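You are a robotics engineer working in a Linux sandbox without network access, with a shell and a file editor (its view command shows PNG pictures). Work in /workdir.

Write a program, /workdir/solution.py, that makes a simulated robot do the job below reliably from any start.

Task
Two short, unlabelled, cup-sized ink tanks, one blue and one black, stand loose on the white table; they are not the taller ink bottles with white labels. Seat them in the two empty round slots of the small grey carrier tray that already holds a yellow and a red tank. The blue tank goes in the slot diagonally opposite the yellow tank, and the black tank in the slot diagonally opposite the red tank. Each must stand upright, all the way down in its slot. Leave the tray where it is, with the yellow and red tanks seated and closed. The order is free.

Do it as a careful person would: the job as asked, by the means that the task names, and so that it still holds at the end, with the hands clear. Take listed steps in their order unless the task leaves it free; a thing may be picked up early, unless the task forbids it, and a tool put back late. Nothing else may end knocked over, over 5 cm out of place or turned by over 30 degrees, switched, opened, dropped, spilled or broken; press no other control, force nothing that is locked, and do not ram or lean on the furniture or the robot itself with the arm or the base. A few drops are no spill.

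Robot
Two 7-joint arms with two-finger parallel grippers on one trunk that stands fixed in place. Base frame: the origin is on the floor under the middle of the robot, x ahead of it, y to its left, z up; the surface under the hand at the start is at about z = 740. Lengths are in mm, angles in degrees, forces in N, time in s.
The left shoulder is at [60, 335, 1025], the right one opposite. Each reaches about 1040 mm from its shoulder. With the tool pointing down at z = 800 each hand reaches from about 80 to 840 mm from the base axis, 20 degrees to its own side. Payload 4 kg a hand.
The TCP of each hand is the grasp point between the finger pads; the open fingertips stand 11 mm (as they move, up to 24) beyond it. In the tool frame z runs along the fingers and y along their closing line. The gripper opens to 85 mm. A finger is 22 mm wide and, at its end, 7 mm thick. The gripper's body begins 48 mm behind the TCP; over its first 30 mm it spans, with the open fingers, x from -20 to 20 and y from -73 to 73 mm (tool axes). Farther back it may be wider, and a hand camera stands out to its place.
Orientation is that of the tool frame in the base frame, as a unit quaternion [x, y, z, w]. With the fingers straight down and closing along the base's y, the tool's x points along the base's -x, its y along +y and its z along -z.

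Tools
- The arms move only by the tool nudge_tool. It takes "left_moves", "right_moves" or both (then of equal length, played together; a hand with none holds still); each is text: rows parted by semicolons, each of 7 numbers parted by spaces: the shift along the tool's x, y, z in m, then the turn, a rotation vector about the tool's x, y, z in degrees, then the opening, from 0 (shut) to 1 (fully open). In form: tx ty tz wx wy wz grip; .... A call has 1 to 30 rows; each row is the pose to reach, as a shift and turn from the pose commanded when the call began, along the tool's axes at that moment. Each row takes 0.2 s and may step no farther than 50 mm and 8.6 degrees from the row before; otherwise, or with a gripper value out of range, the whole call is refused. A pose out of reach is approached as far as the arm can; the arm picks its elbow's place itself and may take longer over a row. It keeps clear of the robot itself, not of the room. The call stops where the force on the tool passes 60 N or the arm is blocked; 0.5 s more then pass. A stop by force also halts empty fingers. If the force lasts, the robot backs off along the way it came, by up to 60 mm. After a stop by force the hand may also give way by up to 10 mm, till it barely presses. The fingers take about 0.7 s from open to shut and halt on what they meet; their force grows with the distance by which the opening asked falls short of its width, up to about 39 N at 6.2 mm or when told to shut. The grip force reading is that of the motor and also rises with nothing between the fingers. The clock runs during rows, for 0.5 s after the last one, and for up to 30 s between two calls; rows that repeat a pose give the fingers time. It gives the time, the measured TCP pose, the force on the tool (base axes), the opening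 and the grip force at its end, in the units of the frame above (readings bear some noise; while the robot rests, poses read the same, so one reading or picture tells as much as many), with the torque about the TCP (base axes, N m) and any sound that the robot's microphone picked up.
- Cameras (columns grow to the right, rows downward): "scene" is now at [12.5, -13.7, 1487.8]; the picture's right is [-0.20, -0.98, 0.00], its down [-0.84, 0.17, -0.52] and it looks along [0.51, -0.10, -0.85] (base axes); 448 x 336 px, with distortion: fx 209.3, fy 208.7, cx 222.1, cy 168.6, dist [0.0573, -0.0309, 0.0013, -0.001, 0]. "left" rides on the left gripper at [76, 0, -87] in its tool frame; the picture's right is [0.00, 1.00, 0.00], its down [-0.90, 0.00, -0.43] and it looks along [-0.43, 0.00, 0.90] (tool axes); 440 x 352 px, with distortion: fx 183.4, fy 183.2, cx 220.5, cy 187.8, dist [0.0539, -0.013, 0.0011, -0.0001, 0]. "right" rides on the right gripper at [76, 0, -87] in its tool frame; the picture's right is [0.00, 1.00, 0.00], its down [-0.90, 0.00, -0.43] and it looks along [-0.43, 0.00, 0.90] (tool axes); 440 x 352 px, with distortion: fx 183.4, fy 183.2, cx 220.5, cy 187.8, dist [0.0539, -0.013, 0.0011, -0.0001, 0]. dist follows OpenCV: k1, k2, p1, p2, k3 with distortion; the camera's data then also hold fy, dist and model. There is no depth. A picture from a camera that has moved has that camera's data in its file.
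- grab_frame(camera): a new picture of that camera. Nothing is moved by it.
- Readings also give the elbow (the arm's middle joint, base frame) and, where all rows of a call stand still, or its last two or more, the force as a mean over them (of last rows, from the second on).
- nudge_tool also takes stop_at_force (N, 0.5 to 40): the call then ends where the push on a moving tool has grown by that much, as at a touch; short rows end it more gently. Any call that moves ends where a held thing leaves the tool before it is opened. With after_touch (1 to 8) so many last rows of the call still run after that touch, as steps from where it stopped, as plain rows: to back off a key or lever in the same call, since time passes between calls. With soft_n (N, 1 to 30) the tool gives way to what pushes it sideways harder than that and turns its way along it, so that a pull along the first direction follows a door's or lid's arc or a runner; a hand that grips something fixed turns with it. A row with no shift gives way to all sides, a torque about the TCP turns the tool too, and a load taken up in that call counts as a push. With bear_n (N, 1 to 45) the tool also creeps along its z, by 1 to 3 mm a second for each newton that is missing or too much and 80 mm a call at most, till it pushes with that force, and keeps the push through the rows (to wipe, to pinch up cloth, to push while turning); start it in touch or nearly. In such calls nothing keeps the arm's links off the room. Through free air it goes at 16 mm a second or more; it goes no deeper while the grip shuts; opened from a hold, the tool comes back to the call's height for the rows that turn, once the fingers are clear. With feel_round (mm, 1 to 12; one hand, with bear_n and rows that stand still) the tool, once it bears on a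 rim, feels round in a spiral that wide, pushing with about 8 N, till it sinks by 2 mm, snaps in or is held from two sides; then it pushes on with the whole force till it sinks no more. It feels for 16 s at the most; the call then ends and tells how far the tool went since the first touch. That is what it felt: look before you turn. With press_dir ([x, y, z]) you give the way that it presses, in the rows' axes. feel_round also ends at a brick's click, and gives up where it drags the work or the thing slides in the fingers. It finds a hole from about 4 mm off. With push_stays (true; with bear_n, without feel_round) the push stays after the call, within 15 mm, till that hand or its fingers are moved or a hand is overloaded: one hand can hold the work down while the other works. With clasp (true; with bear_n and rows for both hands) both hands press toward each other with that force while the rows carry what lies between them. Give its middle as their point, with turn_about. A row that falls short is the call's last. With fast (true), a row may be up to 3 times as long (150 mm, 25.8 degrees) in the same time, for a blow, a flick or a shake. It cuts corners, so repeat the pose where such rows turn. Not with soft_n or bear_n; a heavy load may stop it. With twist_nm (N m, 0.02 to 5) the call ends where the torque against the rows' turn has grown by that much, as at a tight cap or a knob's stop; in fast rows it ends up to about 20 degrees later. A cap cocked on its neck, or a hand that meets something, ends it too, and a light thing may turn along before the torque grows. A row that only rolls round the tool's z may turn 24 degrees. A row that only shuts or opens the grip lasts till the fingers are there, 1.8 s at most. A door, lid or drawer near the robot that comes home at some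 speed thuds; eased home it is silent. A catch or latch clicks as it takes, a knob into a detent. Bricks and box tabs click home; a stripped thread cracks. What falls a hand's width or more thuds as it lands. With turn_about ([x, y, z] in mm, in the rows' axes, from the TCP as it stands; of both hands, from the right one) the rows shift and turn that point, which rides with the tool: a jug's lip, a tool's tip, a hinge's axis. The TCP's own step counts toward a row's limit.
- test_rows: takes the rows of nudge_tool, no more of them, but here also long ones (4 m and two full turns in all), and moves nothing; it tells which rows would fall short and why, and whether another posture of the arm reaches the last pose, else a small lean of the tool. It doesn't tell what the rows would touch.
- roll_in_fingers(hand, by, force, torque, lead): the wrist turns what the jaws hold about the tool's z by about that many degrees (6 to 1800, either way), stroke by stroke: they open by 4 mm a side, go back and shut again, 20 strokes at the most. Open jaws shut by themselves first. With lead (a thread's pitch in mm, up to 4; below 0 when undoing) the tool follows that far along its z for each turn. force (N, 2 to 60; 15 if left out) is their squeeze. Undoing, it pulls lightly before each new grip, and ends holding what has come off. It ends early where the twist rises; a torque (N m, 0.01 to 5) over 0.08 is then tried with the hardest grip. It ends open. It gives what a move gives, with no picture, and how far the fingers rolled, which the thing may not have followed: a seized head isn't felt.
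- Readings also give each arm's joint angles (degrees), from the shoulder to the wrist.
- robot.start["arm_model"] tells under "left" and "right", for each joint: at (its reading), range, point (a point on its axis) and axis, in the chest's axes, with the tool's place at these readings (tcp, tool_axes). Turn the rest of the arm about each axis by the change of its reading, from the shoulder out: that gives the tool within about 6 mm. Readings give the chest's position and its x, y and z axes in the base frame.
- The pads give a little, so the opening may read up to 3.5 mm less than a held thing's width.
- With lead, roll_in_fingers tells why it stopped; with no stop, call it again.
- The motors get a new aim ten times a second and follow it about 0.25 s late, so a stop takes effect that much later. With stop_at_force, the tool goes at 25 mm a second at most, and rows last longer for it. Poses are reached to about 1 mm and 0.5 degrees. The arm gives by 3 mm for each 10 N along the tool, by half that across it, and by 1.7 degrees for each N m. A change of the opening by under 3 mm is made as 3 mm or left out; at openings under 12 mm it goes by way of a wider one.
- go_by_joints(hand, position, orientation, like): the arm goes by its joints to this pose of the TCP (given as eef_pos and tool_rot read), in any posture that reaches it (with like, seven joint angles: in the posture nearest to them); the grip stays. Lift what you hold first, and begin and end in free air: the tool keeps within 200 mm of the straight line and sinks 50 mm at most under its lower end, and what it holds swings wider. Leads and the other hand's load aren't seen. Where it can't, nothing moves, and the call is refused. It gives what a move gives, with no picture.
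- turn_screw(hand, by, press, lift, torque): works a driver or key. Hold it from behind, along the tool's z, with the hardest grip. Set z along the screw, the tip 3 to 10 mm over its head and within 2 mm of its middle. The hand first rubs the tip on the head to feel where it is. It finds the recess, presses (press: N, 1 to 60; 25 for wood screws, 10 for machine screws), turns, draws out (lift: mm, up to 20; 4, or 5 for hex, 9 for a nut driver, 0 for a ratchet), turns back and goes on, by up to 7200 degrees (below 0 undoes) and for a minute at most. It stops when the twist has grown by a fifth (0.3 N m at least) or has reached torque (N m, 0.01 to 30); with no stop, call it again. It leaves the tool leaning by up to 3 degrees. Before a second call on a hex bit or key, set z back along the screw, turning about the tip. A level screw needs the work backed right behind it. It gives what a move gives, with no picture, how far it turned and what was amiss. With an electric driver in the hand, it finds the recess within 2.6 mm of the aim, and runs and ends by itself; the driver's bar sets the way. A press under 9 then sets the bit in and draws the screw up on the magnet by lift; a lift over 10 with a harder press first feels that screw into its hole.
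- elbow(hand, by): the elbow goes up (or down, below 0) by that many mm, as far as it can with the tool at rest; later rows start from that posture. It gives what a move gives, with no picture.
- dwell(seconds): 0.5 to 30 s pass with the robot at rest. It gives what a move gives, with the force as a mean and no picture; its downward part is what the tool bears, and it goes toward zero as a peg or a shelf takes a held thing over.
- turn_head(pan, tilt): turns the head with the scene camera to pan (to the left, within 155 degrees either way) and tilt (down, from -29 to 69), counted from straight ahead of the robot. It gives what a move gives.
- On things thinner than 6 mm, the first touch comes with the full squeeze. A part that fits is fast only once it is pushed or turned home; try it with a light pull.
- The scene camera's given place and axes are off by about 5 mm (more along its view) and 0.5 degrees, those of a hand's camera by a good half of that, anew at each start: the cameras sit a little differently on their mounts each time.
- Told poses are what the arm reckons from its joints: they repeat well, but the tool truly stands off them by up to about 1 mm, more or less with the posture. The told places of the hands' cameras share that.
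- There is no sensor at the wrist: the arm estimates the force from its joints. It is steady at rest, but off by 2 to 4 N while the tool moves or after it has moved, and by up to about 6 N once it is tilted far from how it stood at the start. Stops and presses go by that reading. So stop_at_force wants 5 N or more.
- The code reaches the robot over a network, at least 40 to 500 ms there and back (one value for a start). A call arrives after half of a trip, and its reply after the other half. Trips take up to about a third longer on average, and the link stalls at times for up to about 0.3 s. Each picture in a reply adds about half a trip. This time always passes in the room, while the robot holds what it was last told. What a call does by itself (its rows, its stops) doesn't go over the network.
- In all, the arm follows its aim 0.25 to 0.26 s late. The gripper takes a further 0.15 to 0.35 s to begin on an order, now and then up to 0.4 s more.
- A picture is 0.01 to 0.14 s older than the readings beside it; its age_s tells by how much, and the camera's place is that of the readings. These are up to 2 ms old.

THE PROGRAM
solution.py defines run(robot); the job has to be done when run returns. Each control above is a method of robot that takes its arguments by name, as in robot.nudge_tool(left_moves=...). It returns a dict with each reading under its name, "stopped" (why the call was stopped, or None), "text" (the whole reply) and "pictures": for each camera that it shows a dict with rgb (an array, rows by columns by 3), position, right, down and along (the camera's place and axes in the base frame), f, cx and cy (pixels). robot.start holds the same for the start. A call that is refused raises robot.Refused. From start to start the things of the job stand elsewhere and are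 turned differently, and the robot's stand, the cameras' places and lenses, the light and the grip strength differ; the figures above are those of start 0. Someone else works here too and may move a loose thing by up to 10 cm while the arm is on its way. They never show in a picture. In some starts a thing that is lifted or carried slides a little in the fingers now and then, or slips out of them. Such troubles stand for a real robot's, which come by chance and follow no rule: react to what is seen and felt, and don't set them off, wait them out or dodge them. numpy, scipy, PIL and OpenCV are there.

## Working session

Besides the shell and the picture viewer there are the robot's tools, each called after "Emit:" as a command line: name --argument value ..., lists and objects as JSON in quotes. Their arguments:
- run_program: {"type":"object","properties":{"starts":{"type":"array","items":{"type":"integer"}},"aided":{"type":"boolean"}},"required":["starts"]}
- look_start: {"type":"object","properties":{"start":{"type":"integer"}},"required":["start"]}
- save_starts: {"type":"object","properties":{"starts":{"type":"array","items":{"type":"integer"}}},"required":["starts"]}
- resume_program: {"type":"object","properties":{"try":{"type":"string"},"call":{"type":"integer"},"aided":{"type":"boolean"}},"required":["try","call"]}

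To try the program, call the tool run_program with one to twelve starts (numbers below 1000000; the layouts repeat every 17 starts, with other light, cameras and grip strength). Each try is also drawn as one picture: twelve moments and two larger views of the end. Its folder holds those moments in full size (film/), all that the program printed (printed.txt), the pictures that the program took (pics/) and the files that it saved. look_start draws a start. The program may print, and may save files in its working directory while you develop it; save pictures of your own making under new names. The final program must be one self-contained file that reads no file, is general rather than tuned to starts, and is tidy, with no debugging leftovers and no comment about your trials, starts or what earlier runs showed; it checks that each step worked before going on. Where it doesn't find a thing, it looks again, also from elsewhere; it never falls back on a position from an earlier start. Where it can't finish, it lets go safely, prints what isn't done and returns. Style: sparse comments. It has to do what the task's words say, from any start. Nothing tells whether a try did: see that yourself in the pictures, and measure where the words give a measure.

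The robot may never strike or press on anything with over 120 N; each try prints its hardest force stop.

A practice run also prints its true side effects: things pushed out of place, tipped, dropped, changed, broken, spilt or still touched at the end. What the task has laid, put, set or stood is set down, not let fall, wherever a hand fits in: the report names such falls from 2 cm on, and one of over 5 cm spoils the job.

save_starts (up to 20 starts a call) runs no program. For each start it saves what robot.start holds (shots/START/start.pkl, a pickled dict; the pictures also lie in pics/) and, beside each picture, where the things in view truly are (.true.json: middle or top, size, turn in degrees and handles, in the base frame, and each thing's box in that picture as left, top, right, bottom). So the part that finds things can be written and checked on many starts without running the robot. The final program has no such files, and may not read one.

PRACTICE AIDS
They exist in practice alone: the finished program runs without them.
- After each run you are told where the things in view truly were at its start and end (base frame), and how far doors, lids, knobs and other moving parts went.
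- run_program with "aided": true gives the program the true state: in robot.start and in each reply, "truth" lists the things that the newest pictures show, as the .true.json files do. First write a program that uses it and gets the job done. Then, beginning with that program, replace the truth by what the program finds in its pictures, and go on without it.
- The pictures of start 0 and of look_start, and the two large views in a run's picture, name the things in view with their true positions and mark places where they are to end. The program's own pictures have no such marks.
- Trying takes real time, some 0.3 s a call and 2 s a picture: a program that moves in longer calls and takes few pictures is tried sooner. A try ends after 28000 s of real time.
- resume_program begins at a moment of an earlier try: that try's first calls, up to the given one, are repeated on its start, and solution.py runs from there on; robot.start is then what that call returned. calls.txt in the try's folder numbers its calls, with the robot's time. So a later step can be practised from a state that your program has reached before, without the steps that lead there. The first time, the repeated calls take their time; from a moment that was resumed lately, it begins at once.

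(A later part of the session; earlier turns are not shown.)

```bash
cd /workdir; ls runs/002_start0 runs/002_start0/pics; cat runs/002_start0/calls.txt | cut -c1-150; grep -E "^\[|right_(eef|joint)|right hand" runs/002_start0/printed.txt | cut -c1-1500
```

```text
runs/002_start0:
calls.txt
film
film.png
log.pkl
pics
printed.txt
solution.py

runs/002_start0/pics:
000_left.json
000_left.png
000_right.json
000_right.png
000_scene.json
000_scene.png
002_right.json
002_right.png
004_right.json
004_right.png
007_right.json
007_right.png
009_right.json
009_right.png
010_scene.json
010_scene.png
012_right.json
012_right.png
015_right.json
015_right.png
017_right.json
017_right.png
019_right.json
019_right.png
022_right.json
022_right.png
024_right.json
024_right.png
028_right.json
028_right.png
031_right.json
031_right.png
032_scene.json
032_scene.png
034_right.json
034_right.png
035_scene.json
035_scene.png
038_right.json
038_right.png
1 2.1 s nudge_tool
2 2.3 s grab_frame
3 4.2 s nudge_tool
4 4.4 s grab_frame
5 6.1 s nudge_tool
6 6.3 s grab_frame
7 8.1 s nudge_tool
8 8.3 s grab_frame
9 8.7 s grab_frame
10 11.5 s nudge_tool
11 11.7 s grab_frame
12 14.2 s nudge_tool
13 14.4 s grab_frame
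14 15.9 s nudge_tool
15 16.1 s grab_frame
16 18.4 s nudge_tool
17 18.6 s grab_frame
18 21.3 s nudge_tool
19 21.5 s grab_frame
20 23.8 s nudge_tool
21 24.0 s grab_frame
22 31.5 s nudge_tool
23 35.3 s nudge_tool
24 35.5 s grab_frame
25 36.6 s nudge_tool
26 36.8 s grab_frame
27 37.2 s grab_frame
28 38.3 s nudge_tool
29 38.5 s grab_frame
30 38.9 s grab_frame
31 39.9 s nudge_tool
32 40.9 s nudge_tool
33 41.1 s grab_frame
[{'name': 'sealed cyan ink tank', 'centre': [578.0, 43.0, 782.0], 'size': [41.0, 41.0, 83.0], 'yaw': 93.0, 'tilt': 0, 'foot_top_z': [740.0, 823.0]}, {'name': 'cyan tank seat', 'top': [772.0, -72.0, 743.0], 'size': [43.0, 43.0], 'yaw': -90.0}, {'name': 'sealed black ink tank', 'centre': [564.0, -167.0, 782.0], 'size': [41.0, 41.0, 83.0], 'yaw': 131.0, 'tilt': 0, 'foot_top_z': [740.0, 823.0]}, {'name': 'black tank seat', 'top': [727.0, -72.0, 743.0], 'size': [43.0, 43.0], 'yaw': -90.0}, {'name': 'funnel', 'centre': [775.0, -315.0, 769.0], 'size': [58.0, 50.0, 58.0], 'yaw': -70.0, 'tilt': 0, 'foot_top_z': [740.0, 798.0]}, {'name': 'yellow ink tank', 'centre': [727.0, -28.0, 782.0], 'size': [41.0, 41.0, 78.0], 'yaw': -90.0, 'tilt': 0, 'foot_top_z': [743.0, 822.0]}, {'name': 'magenta tank stopper', 'centre': [773.0, -28.0, 825.0], 'size': [18.0, 18.0, 17.0], 'yaw': -90.0, 'tilt': 0, 'foot_top_z': [816.0, 833.0]}, {'name': 'ink tube', 'centre': [776.0, 98.0, 821.0], 'corners': [[978.0, 225.0, 881.0], [978.0, 238.0, 881.0], [637.0, 80.0, 753.0], [700.0, -43.0, 744.0]], 'top_z': 889.0}, {'name': 'magenta ink tank', 'centre': [773.0, -28.0, 782.0], 'size': [41.0, 41.0, 78.0], 'yaw': -90.0, 'tilt': 0, 'foot_top_z': [743.0, 822.0]}, {'name': 'ink tank holder', 'centre': [750.0, -50.0, 746.0], 'size': [89.0, 90.0, 12.0], 'yaw': -90.0, 'tilt': 0, 'foot_top_z': [740.0, 752.0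]}]
[ 600 -150  950] time_s: 2.1
right_eef_pos: [600.3, -149.7, 949.8]
right_joint angles: [-12.6, 46.5, -61.0, 79.3, 45.7, 68.8, 149.5]
[ 680 -100  900] time_s: 4.2
right_eef_pos: [679.7, -100.0, 899.9]
right_joint angles: [-5.5, 57.2, -58.5, 67.6, 52.1, 64.5, 160.2]
[710 -90 880] time_s: 6.1
right_eef_pos: [710.6, -90.2, 881.1]
right_joint angles: [-12.3, 61.9, -63.6, 72.0, 56.2, 51.7, 175.3]
[710 -90 880] time_s: 8.1
right_eef_pos: [709.0, -90.1, 879.5]
right_joint angles: [-22.5, 60.8, -60.6, 92.5, 77.7, 19.9, 155.1]
[710 -90 900] time_s: 11.5
right_eef_pos: [709.5, -89.7, 894.4]
right_joint angles: [-2.4, 80.9, -105.1, 51.2, 93.0, 96.0, 175.5]
right hand out of reach, approached as far as the arm can: row 5 (row 5: joint 7 at its end (1 is at the shoulder); short by 2.0 mm and 4.0 degrees)
[ 564 -167  900] time_s: 14.2
right_eef_pos: [563.9, -167.1, 900.0]
right_joint angles: [-15.8, 73.1, -96.7, 80.2, 74.5, 99.2, 113.1]
[ 564 -167  850] time_s: 15.9
right_eef_pos: [564.2, -166.4, 849.8]
right_joint angles: [-16.3, 77.2, -94.0, 83.5, 77.9, 95.4, 111.6]
[ 564 -167  850] time_s: 18.4
right_eef_pos: [563.9, -167.3, 849.9]
right_joint angles: [-18.4, 73.3, -85.4, 123.5, 116.9, 88.2, 71.8]
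[578  43 860] time_s: 21.3
right_eef_pos: [577.0, 43.3, 860.7]
right_joint angles: [13.6, 77.6, -90.6, 53.5, 80.4, 97.8, 132.3]
[578  43 860] time_s: 23.8
right_eef_pos: [577.8, 43.2, 860.0]
right_joint angles: [1.8, 74.3, -83.4, 103.4, 116.7, 77.8, 88.8]
[ 600 -100  950] time_s: 31.5
right_eef_pos: [599.9, -100.7, 950.8]
right_joint angles: [40.1, 45.1, 37.4, 62.9, 154.3, -79.7, 93.1]
[ 600 -100  950] time_s: 35.3
right_eef_pos: [600.1, -97.3, 950.4]
right_joint angles: [28.2, 26.1, 6.3, 98.3, 175.7, -28.3, 175.1]
right hand out of reach, approached as far as the arm can: row 15 (row 15: joint 5, 7 at its end (1 is at the shoulder); short by 2.0 mm and 8.0 degrees)
[727 -72 870] time_s: 36.6
right_eef_pos: [601.5, -95.4, 948.7]
right_joint angles: [28.4, 26.5, 6.4, 97.9, 175.7, -28.4, 174.9]
right hand out of reach, approached as far as the arm can: row 1 (row 1: joint 5, 7 at its end (1 is at the shoulder); short by 28.0 mm and 7.0 degrees)
[ 700 -100  820] time_s: 38.3
right_eef_pos: [602.3, -94.6, 946.9]
right_joint angles: [28.8, 26.7, 6.7, 98.4, 175.9, -27.4, 174.6]
right hand out of reach, approached as far as the arm can: row 1 (row 1: joint 5, 7 at its end (1 is at the shoulder); short by 30.0 mm and 7.0 degrees)
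[ 700 -100  900] time_s: 39.9
right_eef_pos: [603.9, -93.7, 946.1]
right_joint angles: [28.2, 26.8, 6.1, 98.5, 175.4, -26.8, 175.1]
right hand out of reach, approached as far as the arm can: row 1 (row 1: joint 5, 7 at its end (1 is at the shoulder); short by 21.0 mm and 7.0 degrees)
[550  20 860] time_s: 40.9
right_eef_pos: [598.5, -83.9, 940.6]
right_joint angles: [29.4, 26.8, 6.0, 100.5, 175.9, -23.6, 175.0]
right hand out of reach, approached as far as the arm can: row 1 (row 1: joint 5, 7 at its end (1 is at the shoulder); short by 19.0 mm and 5.0 degrees)
```

View /workdir/runs/002_start0/film.png

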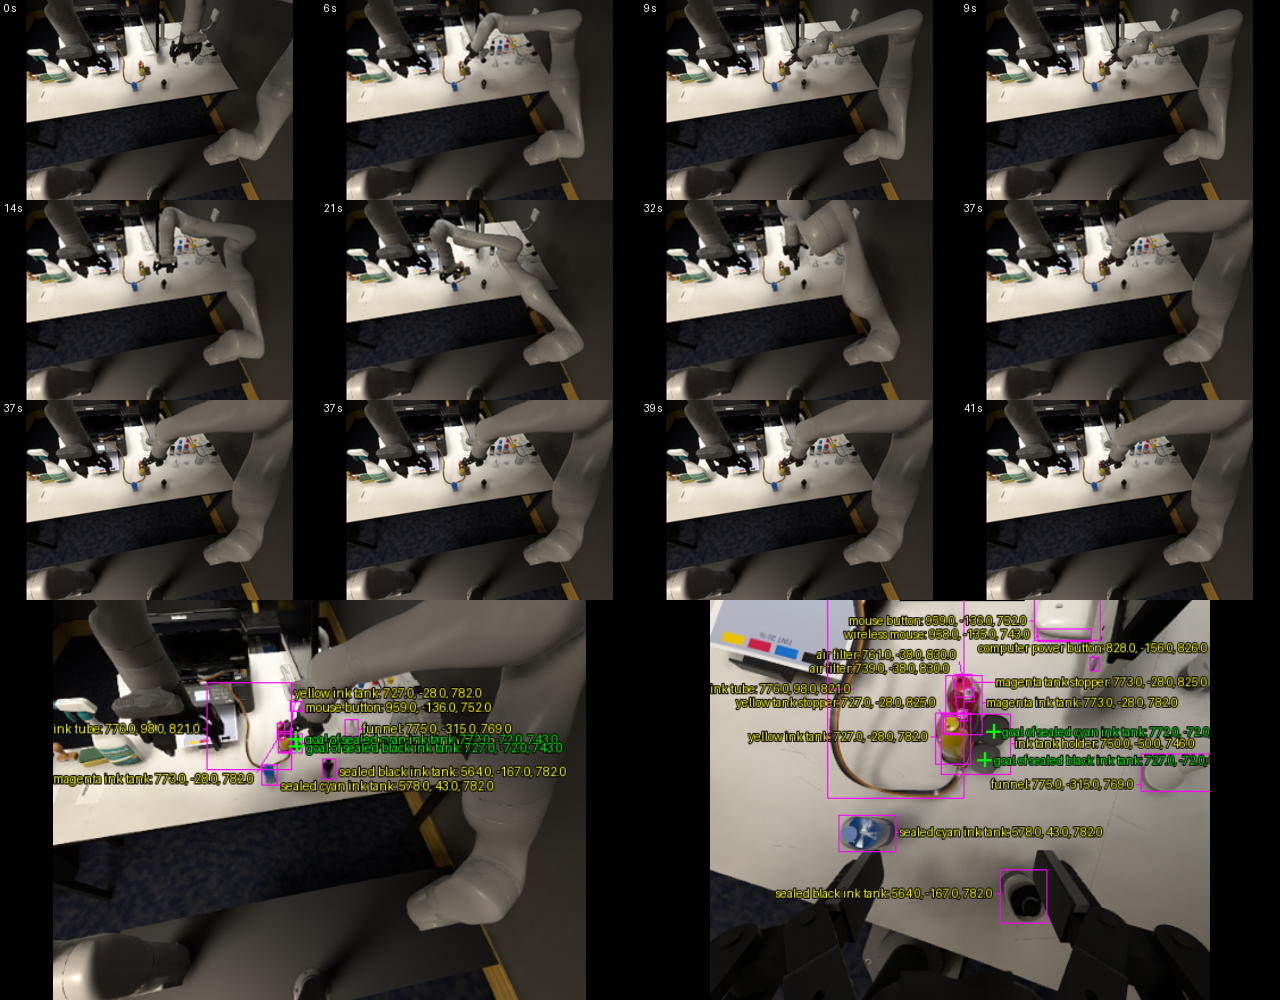

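```bash
cd /workdir; cat > mont.py <<'E'
import sys,cv2,numpy as np
def mont(out,files,cols=2,sc=1.6,rot=True):
    ims=[]
    for f in files:
        im=cv2.imread(f) if isinstance(f,str) else f
        if rot and (not isinstance(f,str) or 'scene' not in f): im=im[::-1,::-1]
        im=cv2.resize(im,(int(440*sc),int(352*sc)),interpolation=cv2.INTER_CUBIC)
        if isinstance(f,str): cv2.putText(im,f.split('/')[-1],(4,16),0,0.55,(0,255,255),1)
        ims.append(im)
    while len(ims)%cols: ims.append(np.zeros_like(ims[0]))
    cv2.imwrite(out,np.vstack([np.hstack(ims[i:i+cols]) for i in range(0,len(ims),cols)]))
if __name__=='__main__':
    mont(sys.argv[1],sys.argv[4:],int(sys.argv[2]),float(sys.argv[3]))
E
P=runs/002_start0/pics; python mont.py m1.png 2 1.8 $P/{002,004,007,009}_right.png; python mont.py m2.png 2 1.8 $P/{017,019,022,024}_right.png
```

```text
(no output)
```

View /workdir/m1.png

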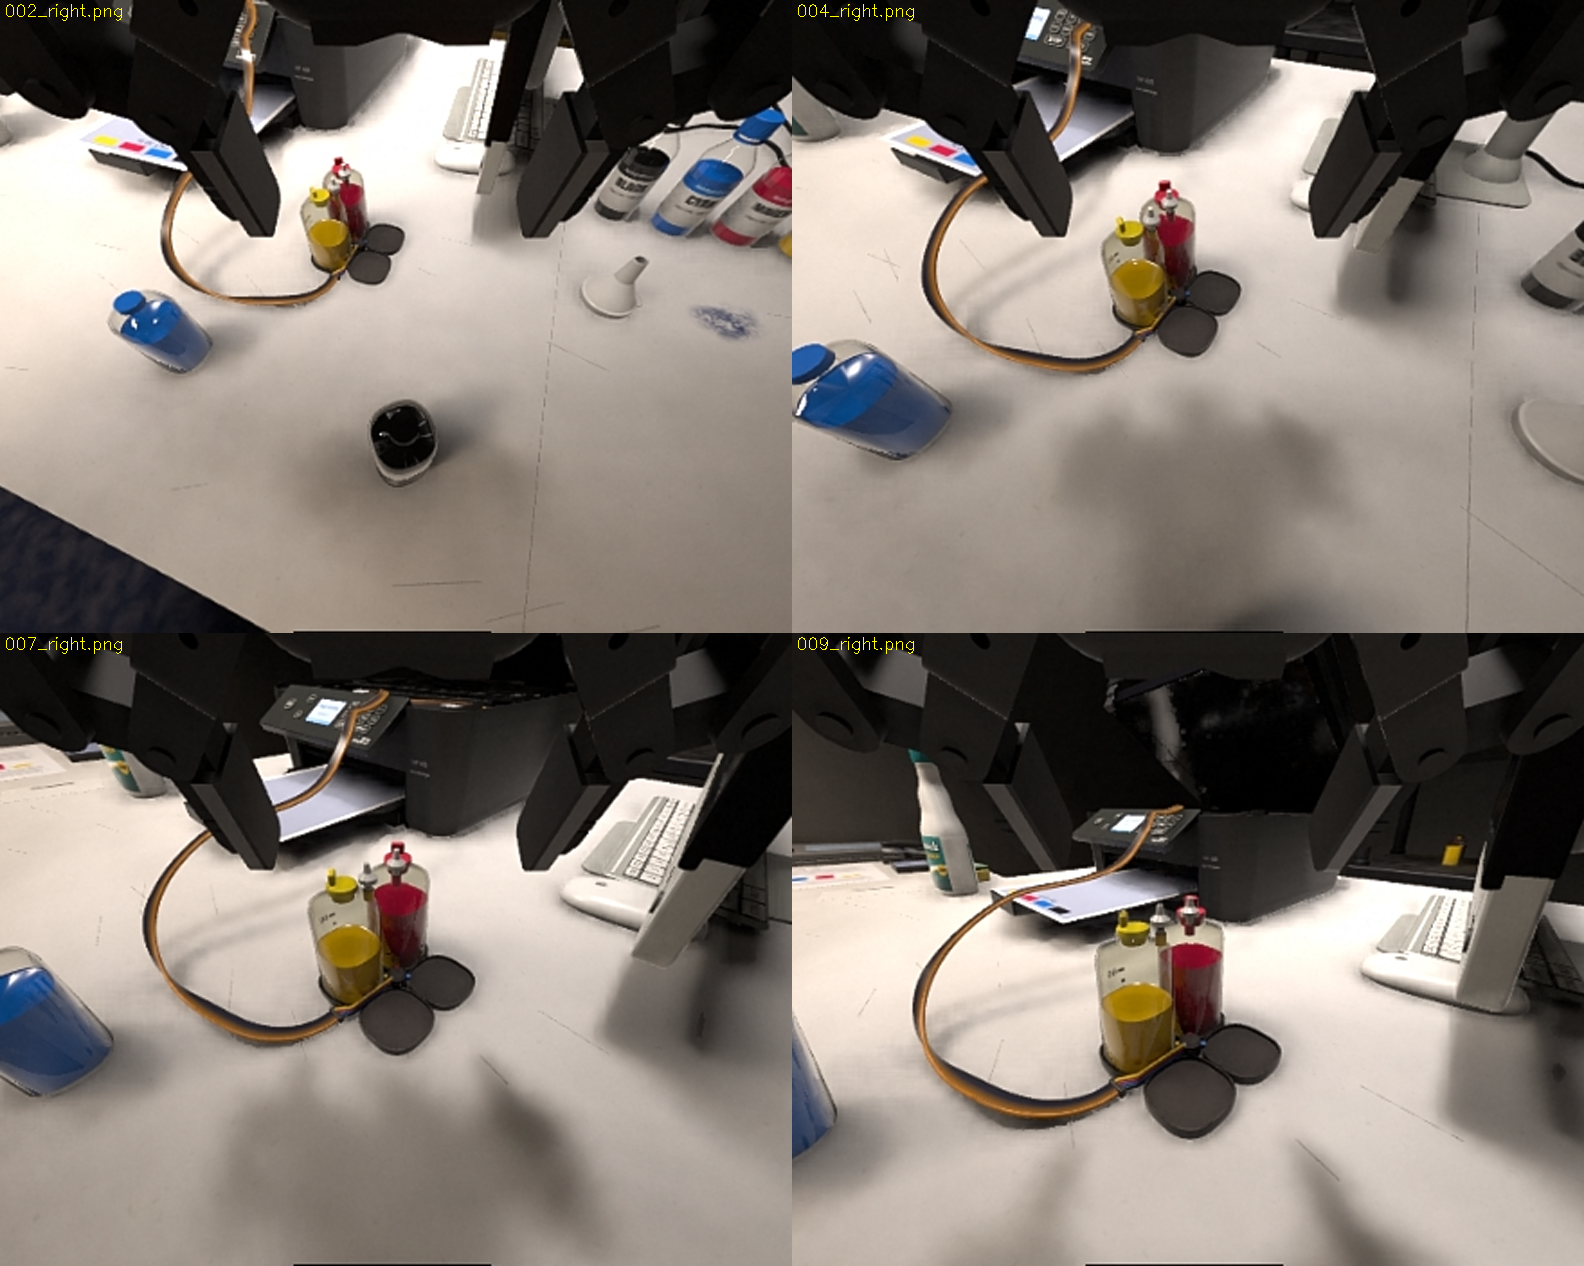

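View /workdir/m2.png

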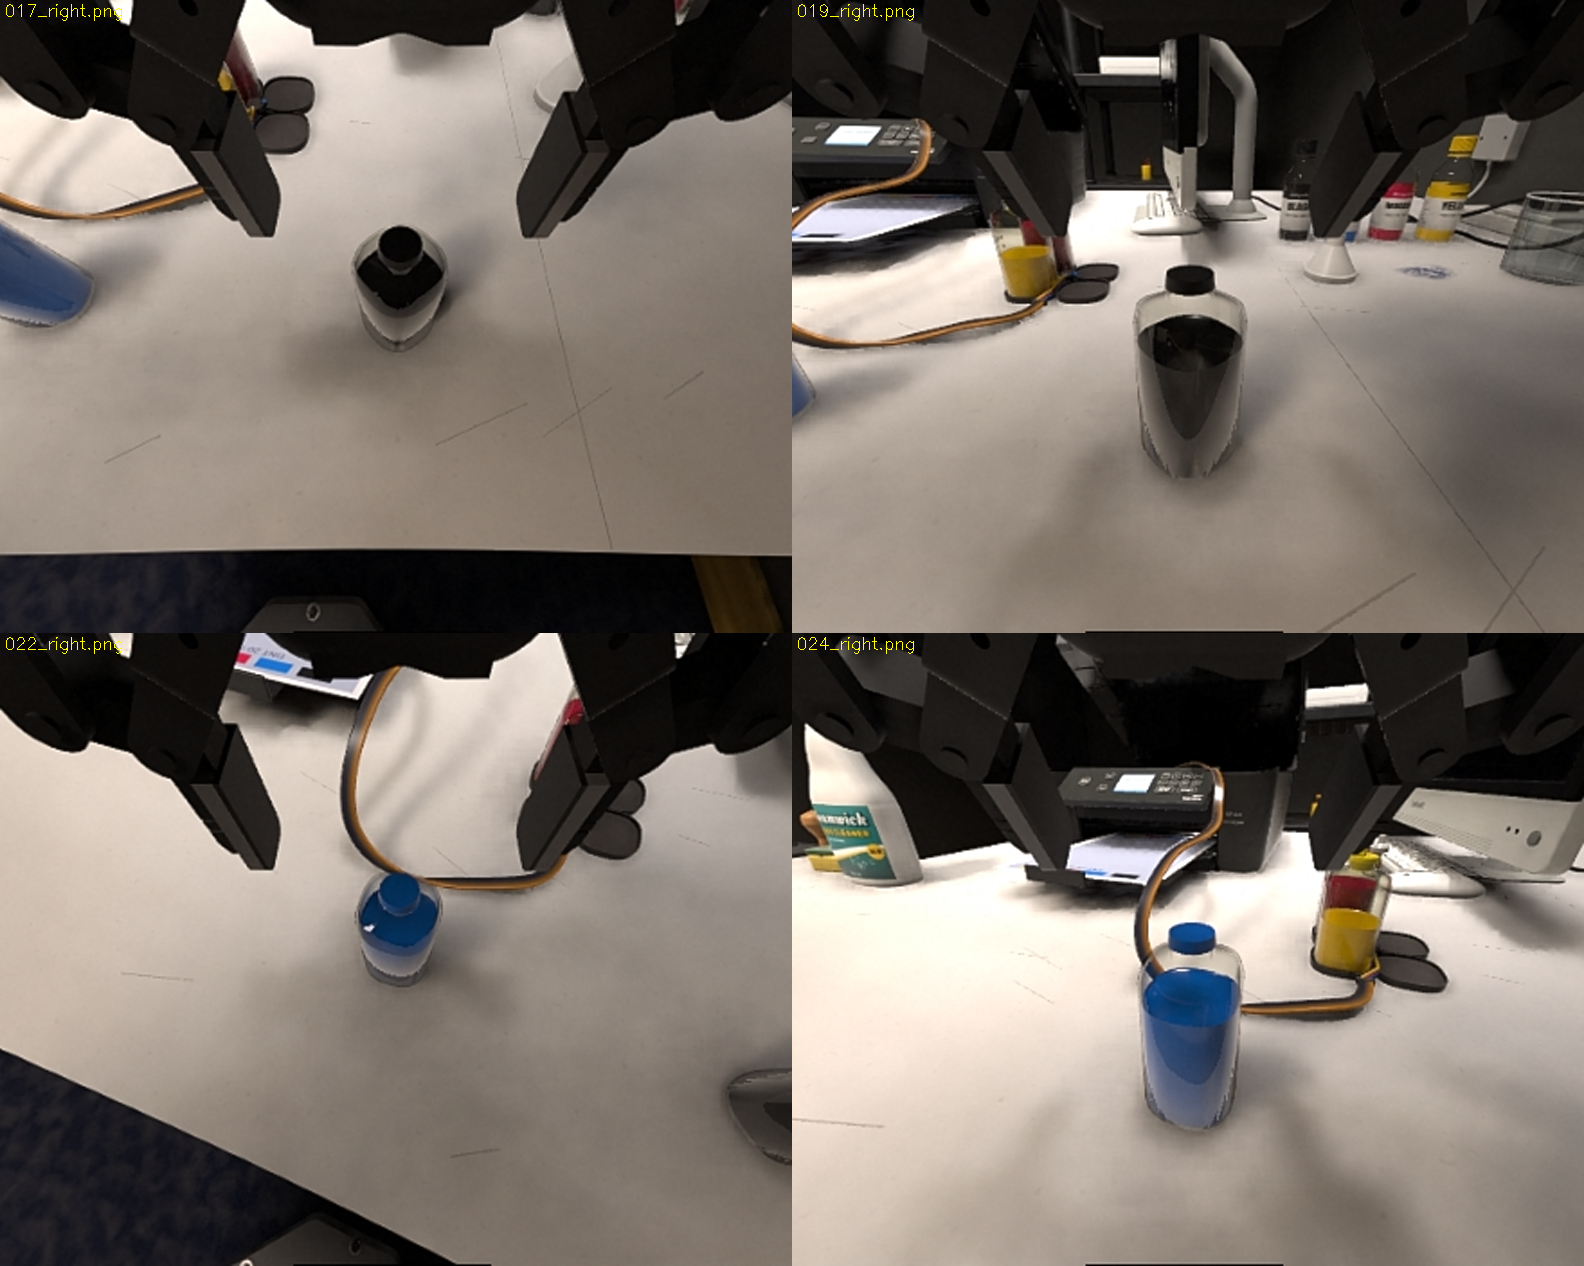

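```bash
cd /workdir; cat > cam.py <<'E'
import numpy as np,cv2,json
def load(f):
    d=json.load(open(f[:-4]+'.json')); d={k:(np.array(v) if isinstance(v,list) else v) for k,v in d.items()}
    d['rgb']=cv2.imread(f)[:,:,::-1].copy(); return d
def project(c,P):
    P=np.asarray(P,float)-c['position']
    z=P@c['along']; x=P@c['right']/z; y=P@c['down']/z
    k1,k2,p1,p2,k3=c['dist']; r2=x*x+y*y; g=1+k1*r2+k2*r2*r2+k3*r2**3
    xd=x*g+2*p1*x*y+p2*(r2+2*x*x); yd=y*g+p1*(r2+2*y*y)+2*p2*x*y
    return np.stack([c['f']*xd+c['cx'],c['fy']*yd+c['cy']],-1)
def ortho(c,cen,z,half,res):
    g=np.arange(-half,half,res)
    X,Y=np.meshgrid(cen[0]-g,cen[1]-g,indexing='ij')
    uv=project(c,np.stack([X,Y,np.full_like(X,z)],-1)).astype(np.float32)
    return cv2.remap(c['rgb'],uv[...,0],uv[...,1],cv2.INTER_CUBIC)
E
python - <<'E'
from cam import *
P='runs/002_start0/pics/'
ims=[]
for n,cen,z in [('007',(750,-50),748),('009',(750,-50),748),('012',(750,-50),748),('002',(564,-167),800),('015',(564,-167),800),('028',(578,43),800)]:
    c=load(P+n+'_right.png'); im=ortho(c,cen,z,60,0.24)[:,:,::-1].copy()
    im=(255*(im/255.)**0.6).astype(np.uint8)
    for k in range(0,500,int(500/12)+0): pass
    for k in range(-6,7):
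        for j in range(-6,7): cv2.circle(im,(int(250+k*10/.24),int(250+j*10/.24)),1,(0,255,0),-1)
    ims.append(im)
cv2.imwrite('m1.png',np.vstack([np.hstack(ims[:3]),np.hstack(ims[3:])]))
E
```

```text
(no output)
```

View /workdir/m1.png

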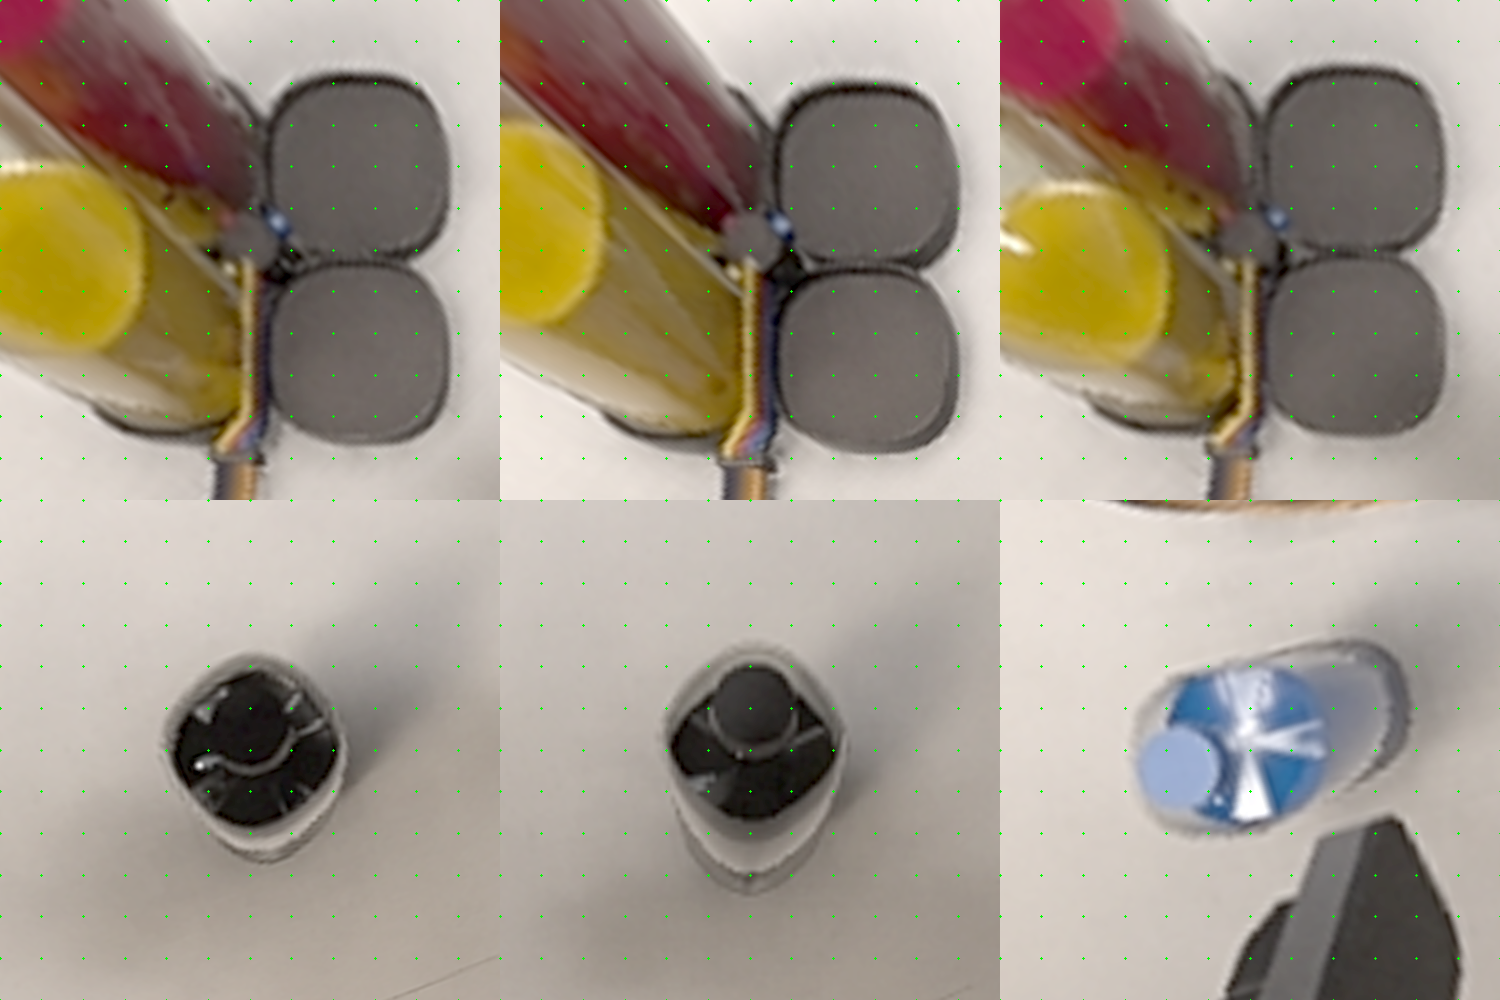

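```bash
cd /workdir; cat >> cam.py <<'E'
def ray(c,uv):
    K=np.array([[c['f'],0,c['cx']],[0,c['fy'],c['cy']],[0,0,1]])
    n=cv2.undistortPoints(np.array(uv,float).reshape(-1,1,2),K,np.array(c['dist'],float)).reshape(-1,2)
    d=n[:,:1]*c['right']+n[:,1:]*c['down']+c['along']; return d/np.linalg.norm(d,axis=1,keepdims=True)
def tri(obs):
    A=np.zeros((3,3));b=np.zeros(3)
    for c,uv in obs:
        d=ray(c,uv)[0];M=np.eye(3)-np.outer(d,d);A+=M;b+=M@c['position']
    p=np.linalg.solve(A,b);return p,[np.round(project(c,p)-uv,1) for c,uv in obs]
E
python - <<'E'
from cam import *
P='runs/002_start0/pics/'
C={n:load(P+n+'_right.png') for n in ['002','004','007','009','019','024','017','022','012']}
def u(x,y): return np.array([439.5-(x%792)/1.8-.28,351.5-(y%633)/1.8-.28])
def T(name,**k): print(name,*tri([(C[n[1:]],u(*v)) for n,v in k.items()]))
T('mon low left',a002=(477,192),a004=(1352,245),a007=(632,960),a009=(1457,1003))
T('mon low right',a002=(493,194),a004=(1372,250),a007=(664,968),a009=(1507,1011))
T('mon chin top',a004=(1398,178),a007=(707,857),a009=(1497,880))
T('out tray near left',a002=(78,140),a004=(890,143),a009=(985,902),a024=(1010,866))
T('printer front right bottom',a004=(1150,150),a007=(425,835),a009=(1215,920))
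T('black cap',a017=(400,243),a019=(1190,271))
T('blue cap',a022=(400,887),a024=(1192,931),a002=(129,302))
T('black ink',a017=(400,275),a019=(1191,343))
T('blue ink',a022=(400,921),a024=(1190,997))
E
P=runs/002_start0/pics; python - <<'E'
import cv2,numpy as np
P='runs/002_start0/pics/'
a=cv2.imread(P+'010_scene.png')[0:170,100:360];b=cv2.imread('shots/4/pics/000_scene.png')[80:250,0:260]
o=np.hstack([cv2.resize(x,None,fx=3,fy=3,interpolation=cv2.INTER_CUBIC) for x in (a,b)])
cv2.imwrite('m1.png',(255*(o/255.)**.6).astype(np.uint8))
E
```

```text
mon low left [ 826.15768243 -161.36496981  792.7594166 ] [array([ 0. , -0.3]), array([-0.6, -1.3]), array([-0.1,  2.7]), array([ 0.7, -0.5])]
mon low right [ 824.96842216 -176.42522809  796.00913093] [array([0.8, 0.2]), array([-2.3, -1. ]), array([-1.7,  1.1]), array([ 3.9, -0.6])]
mon chin top [ 813.16907412 -163.80082735  857.54160598] [array([0.5, 0.6]), array([ 2.6, -1.4]), array([-3.2,  0.9])]
out tray near left [751.95049575 318.72352303 780.22538065] [array([-0.9, -4.5]), array([ 1.3, -2.1]), array([-3.6,  5.8]), array([-0.1, -1.2])]
printer front right bottom [992.00414874 134.54352322 724.82810917] [array([-2.1,  0.1]), array([1.7, 1.4]), array([ 0.4, -1.2])]
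black cap [ 565.53878022 -167.57917235  822.68027813] [array([-0.1,  0. ]), array([ 0.1, -0. ])]
blue cap [579.66050654  42.23910268 822.28569662] [array([ 0.6, -1.6]), array([-0.3,  0.4]), array([-0.3,  0.8])]
black ink [ 569.7380077  -168.21252318  788.38467223] [array([-0.1,  0. ]), array([ 0., -0.])]
blue ink [580.13793995  42.39503316 790.97047772] [array([ 1., -0.]), array([-1.2,  0. ])]
```

View /workdir/m1.png

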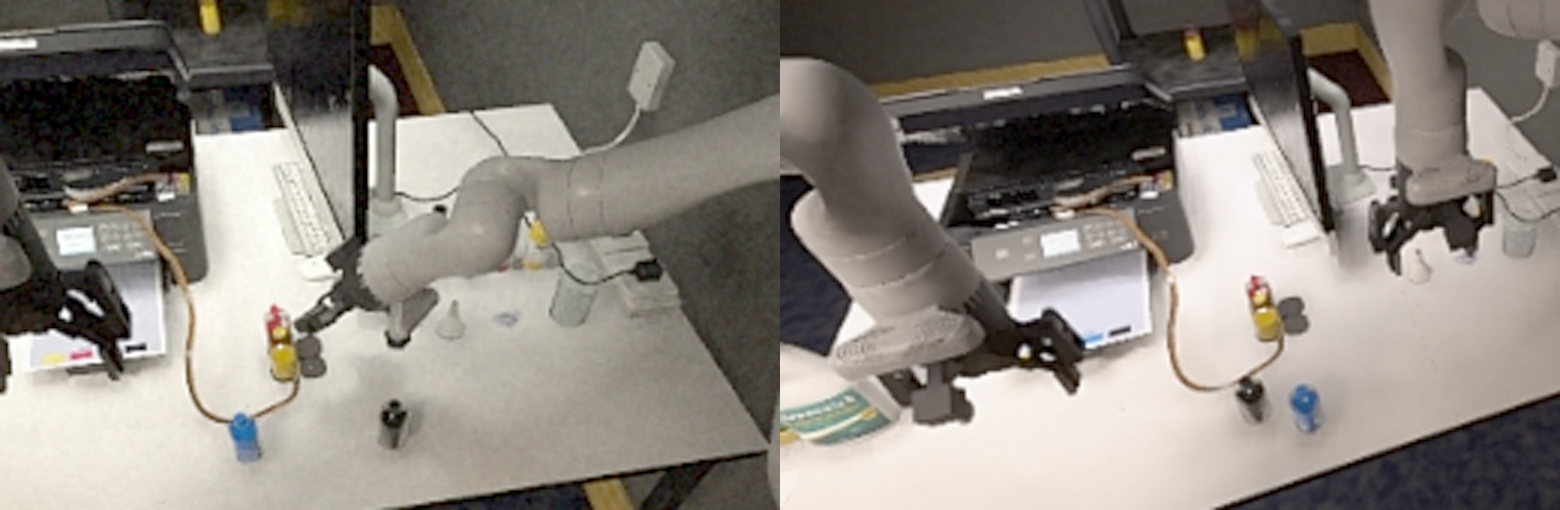

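```bash
cd /workdir; cat > base_exp.py <<'E'
import numpy as np, pickle
from scipy.spatial.transform import Rotation as Rot
np.set_printoptions(precision=1, suppress=True, linewidth=200)
def tool(az, tilt):
    a, t = np.radians([az, tilt])
    z = np.array([np.cos(a)*np.sin(t), np.sin(a)*np.sin(t), -np.cos(t)])
    y = np.array([-np.sin(a), np.cos(a), 0.])
    return np.column_stack([np.cross(y, z), y, z])
def fwd(az): return np.array([np.cos(np.radians(az)), np.sin(np.radians(az)), 0])
UP=np.array([0,0,1.])
class R:
    def __init__(s, robot):
        s.r = robot; s.last = robot.start; s.log=[]; s.g={'left':1.,'right':1.}; s.T={}; s.upd(robot.start)
    def upd(s,o):
        for t in o.get('truth') or []: s.T[t['name']]=t
    def pose(s, h):
        return np.array(s.last[h+'_eef_pos']), Rot.from_quat(s.last[h+'_tool_rot']).as_matrix()
    def move(s, h, p, M, g=None, step=35, tag='', **kw):
        if g is not None: s.g[h]=g
        p0, M0 = s.pose(h)
        d = M0.T @ (np.array(p) - p0); w = Rot.from_matrix(M0.T @ M).as_rotvec(degrees=True)
        n = min(29,int(max(np.linalg.norm(d)/step, np.linalg.norm(w)/7.5)) + 1)
        rows = ['%.5f %.5f %.5f %.3f %.3f %.3f %.3f' % (*(d*k/n/1000), *(w*k/n), s.g[h]) for k in list(range(1, n+1))+[n]]
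        s.last = o = s.r.nudge_tool(**{h+'_moves': ';'.join(rows)}, **kw)
        s.rep(h,tag,p,M)
    def rep(s,h,tag,p=None,M=None):
        o=s.last; p1,M1=s.pose(h)
        extra=[l for l in o['text'].split('\n') if not l.startswith(('left_','right_','time_s','chest','head'))]
        print(tag, o['time_s'], p1, 'err', None if p is None else (p1-p, Rot.from_matrix(M1@M.T).as_rotvec(degrees=True)), 'F', o[h+'_force'], 'w', o[h+'_grip_width'], o[h+'_finger_force'], 'q', np.round(o[h+'_joint angles']), o['stopped'], extra)
    def grip(s,h,g,n=2):
        s.g[h]=g
        s.last=s.r.nudge_tool(**{h+'_moves': ';'.join(['0 0 0 0 0 0 %.3f'%g]*n)}); s.rep(h,'grip')
    def snap(s, c, show=None):
        o = s.r.grab_frame(camera=c); s.upd(o)
        s.log.append(o)
        if show:
            t=s.T[show]; print('   snap',len(s.log)-1,show,t['centre'],t['yaw'],t['tilt'], 'holder', s.T.get('ink tank holder',{}).get('centre'), s.T.get('ink tank holder',{}).get('yaw'))
E
cat base_exp.py > solution.py; cat >> solution.py <<'E'
def run(robot):
    r = R(robot); h='right'
    for name, seat in (('sealed cyan ink tank','cyan tank seat'),('sealed black ink tank','black tank seat')):
        t=r.T[name]; c=np.array(t['centre']); c[2]=802
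        nat=np.degrees(np.arctan2(c[1]+335,c[0]-60))
        az=nat+(t['yaw']+45-nat+45)%90-45
        M=tool(az,45); p=c-15*fwd(az)
        r.move(h,p+UP*110,M,1,tag='over'); r.snap(h,name)
        r.move(h,p+UP*40,M); r.snap(h,name)
        r.move(h,p,M,step=15); r.move(h,p,M,tag='fix'); r.snap(h,name)
        r.grip(h,0.62); r.snap(h,name); r.grip(h,0); r.snap(h,name)
        r.move(h,p+UP*40,M,step=15,tag='lift'); r.snap(h,name)
        s=np.array(r.T[seat]['top']); s[2]=805
        M=tool(45,45); p=s-15*fwd(45)
        r.move(h,p+UP*100-fwd(45)*50,M,tag='carry'); r.snap(h,name)
        r.move(h,p+UP*20-fwd(45)*30,M); r.snap(h,name)
        r.move(h,p+UP*12,M,step=10);r.move(h,p+UP*12,M); r.move(h,p+UP*12,M); r.snap(h,name); r.snap('scene')
        r.move(h,p-UP*4,M,step=2,stop_at_force=6,tag='down'); r.snap(h,name)
        r.grip(h,0.64); r.snap(h,name)
        p1,_=r.pose(h)
        r.move(h,p1-fwd(45)*30+UP*10,M,step=10); r.snap(h,name)
        r.move(h,p1-fwd(45)*40+UP*110,M); r.snap(h,name)
    pickle.dump(r.log, open('log.pkl', 'wb'))
E
```

```text
(no output)
```

Emit:
run_program --starts '[0]' --aided true

```text
start 0: the program ran to its end; ended at 67 s after 60 calls; force stops 0; side effects: none; picture: runs/003_start0/film.png
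truly, at the start (base frame, mm): sealed cyan ink tank middle [578.0, 43.0, 782.0], turned 93.0 degrees; cyan tank seat top [772.0, -72.0, 743.0], turned -90.0 degrees; sealed black ink tank middle [564.0, -167.0, 782.0], turned 131.0 degrees; black tank seat top [727.0, -72.0, 743.0], turned -90.0 degrees; funnel middle [775.0, -315.0, 769.0], turned -70.0 degrees; yellow ink tank middle [727.0, -28.0, 782.0], turned -90.0 degrees; magenta tank stopper middle [773.0, -28.0, 825.0], turned -90.0 degrees; ink tube middle [776.0, 98.0, 821.0]; magenta ink tank middle [773.0, -28.0, 782.0], turned -90.0 degrees; ink tank holder middle [750.0, -50.0, 746.0], turned -90.0 degrees
truly, at the end (base frame, mm): sealed cyan ink tank middle [773.0, -71.0, 785.0], turned 90.0 degrees; cyan tank seat top [773.0, -72.0, 743.0], turned -90.0 degrees; sealed black ink tank middle [728.0, -71.0, 785.0], turned -180.0 degrees; black tank seat top [728.0, -72.0, 743.0], turned -90.0 degrees; air filter middle [739.0, -38.0, 830.0], turned -90.0 degrees; yellow tank stopper middle [728.0, -28.0, 825.0], turned -90.0 degrees; air filter middle [761.0, -38.0, 830.0], turned -90.0 degrees; magenta tank stopper middle [773.0, -28.0, 825.0], turned -90.0 degrees; yellow ink tank middle [728.0, -28.0, 782.0], turned -90.0 degrees; magenta ink tank middle [773.0, -28.0, 782.0], turned -90.0 degrees; ink tank holder middle [750.0, -50.0, 746.0], turned -90.0 degrees; ink tube middle [776.0, 98.0, 821.0]; funnel middle [775.0, -315.0, 769.0], turned -70.0 degrees; mouse button middle [959.0, -136.0, 752.0], slid to -0.0 (shut 0.0, open 1.0); wireless mouse middle [958.0, -135.0, 743.0], turned 8.0 degrees; escape key middle [1003.0, -121.0, 757.0], slid to -0.0 (shut 0.0, open 2.0)
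truly, parts that move: control panel turns from 0 (shut) to 72 (open) degrees: 57 at the start, 57 to 57 on the way, 57 at the end; output tray slides from 0 (shut) to 160 (open) mm: 160 at the start, 160 to 160 on the way, 160 at the end; stop key slides from 0 (shut) to 1 (open) mm: -0 at the start, -0 to -0 on the way, -0 at the end; start key slides from 0 (shut) to 1 (open) mm: -0 at the start, -0 to -0 on the way, -0 at the end; mouse button slides from 0 (shut) to 1 (open) mm: -0 at the start, -0 to -0 on the way, -0 at the end; tab key slides from 0 (shut) to 2 (open) mm: -0 at the start, -0 to -0 on the way, -0 at the end; computer screen turns from 0 (shut) to 20 (open) degrees: -0 at the start, -0 to -0 on the way, -0 at the end; computer power button slides from 0 (shut) to 2 (open) mm: -0 at the start, -0 to -0 on the way, -0 at the end
s z of: [360.0, -120.0]"]
   snap 21 sealed black ink tank [707.0, -92.0, 804.0] -180.0 0 holder [750.0, -50.0, 746.0] -90.0
 54.4 [718.  -83.1 817.1] err (array([ 0.6, -0.5,  0.1]), array([-0. ,  0.1, -0.2])) F [-2.5, 1.7, 0.1] w 40.8 37.8 q [-10.  57. -35.  92. 148.  -0.  75.] None ["right joints allow a turn about the tool's z of: [360.0, -120.0]"]
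 55.5 [717.  -82.7 816.4] err (array([-0.4, -0.1, -0.6]), array([ 0. ,  0.1, -0.3])) F [-1.7, 1.4, -0.4] w 40.8 39.0 q [-10.  57. -35.  92. 148.  -0.  75.] None ["right joints allow a turn about the tool's z of: [360.0, -120.0]"]
 56.6 [718.1 -83.  817.2] err (array([ 0.7, -0.4,  0.2]), array([-0.1, -0.4,  0.3])) F [-2.1, 1.3, 0.2] w 40.8 38.7 q [-10.  58. -36.  92. 149.  -0.  76.] None ["right joints allow a turn about the tool's z of: [360.0, -120.0]"]
   snap 22 sealed black ink tank [729.0, -71.0, 797.0] -180.0 1 holder [750.0, -50.0, 746.0] -90.0
down 60.1 [717.  -82.5 805.5] err (array([-0.4,  0.1,  4.5]), array([0. , 0.2, 0.3])) F [-2.3, 1.2, 1.8] w 40.8 38.1 q [-11.  59. -36.  92. 149.   0.  76.] stopped in row 10 (right hand): the force on the tool changed by as much as was asked; the commanded pose now lies on the row's line, as far along as the tool got ["right joints allow a turn about the tool's z of: [360.0, -120.0]", "stopped in row 10 (right hand): the force on the tool changed by as much as was asked; the commanded pose now lies on the row's line, as far along as the tool got"]
   snap 24 sealed black ink tank [728.0, -71.0, 785.0] -180.0 0 holder [750.0, -50.0, 746.0] -90.0
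grip 62.0 [717.  -82.5 805.5] err None F [-2.0, 1.6, 1.5] w 54.9 0.0 q [-11.  59. -36.  92. 149.   0.  76.] None ["right joints allow a turn about the tool's z of: [360.0, -120.0]"]
   snap 25 sealed black ink tank [728.0, -71.0, 785.0] -180.0 0 holder [750.0, -50.0, 746.0] -90.0
 64.1 [ 696.5 -103.7  816.1] err (array([0.7, 0. , 0.6]), array([-0.1, -0.4, -0.2])) F [-2.9, 2.6, 1.0] w 54.9 0.1 q [-15.  57. -40.  98. 150.   4.  77.] None ["right joints allow a turn about the tool's z of: [350.0, -120.0]"]
   snap 26 sealed black ink tank [728.0, -71.0, 785.0] -180.0 0 holder [750.0, -50.0, 746.0] -90.0
 66.2 [ 688.2 -111.   914.9] err (array([-0.5, -0.2, -0.6]), array([0.2, 0.3, 0.1])) F [-3.2, 1.7, 1.9] w 54.9 0.0 q [-12.  42. -32.  97. 144. -11.  73.] None ["right joints allow a turn about the tool's z of: [280.0, -130.0]"]
   snap 27 sealed black ink tank [728.0, -71.0, 785.0] -180.0 0 holder [750.0, -50.0, 746.0] -90.0
```

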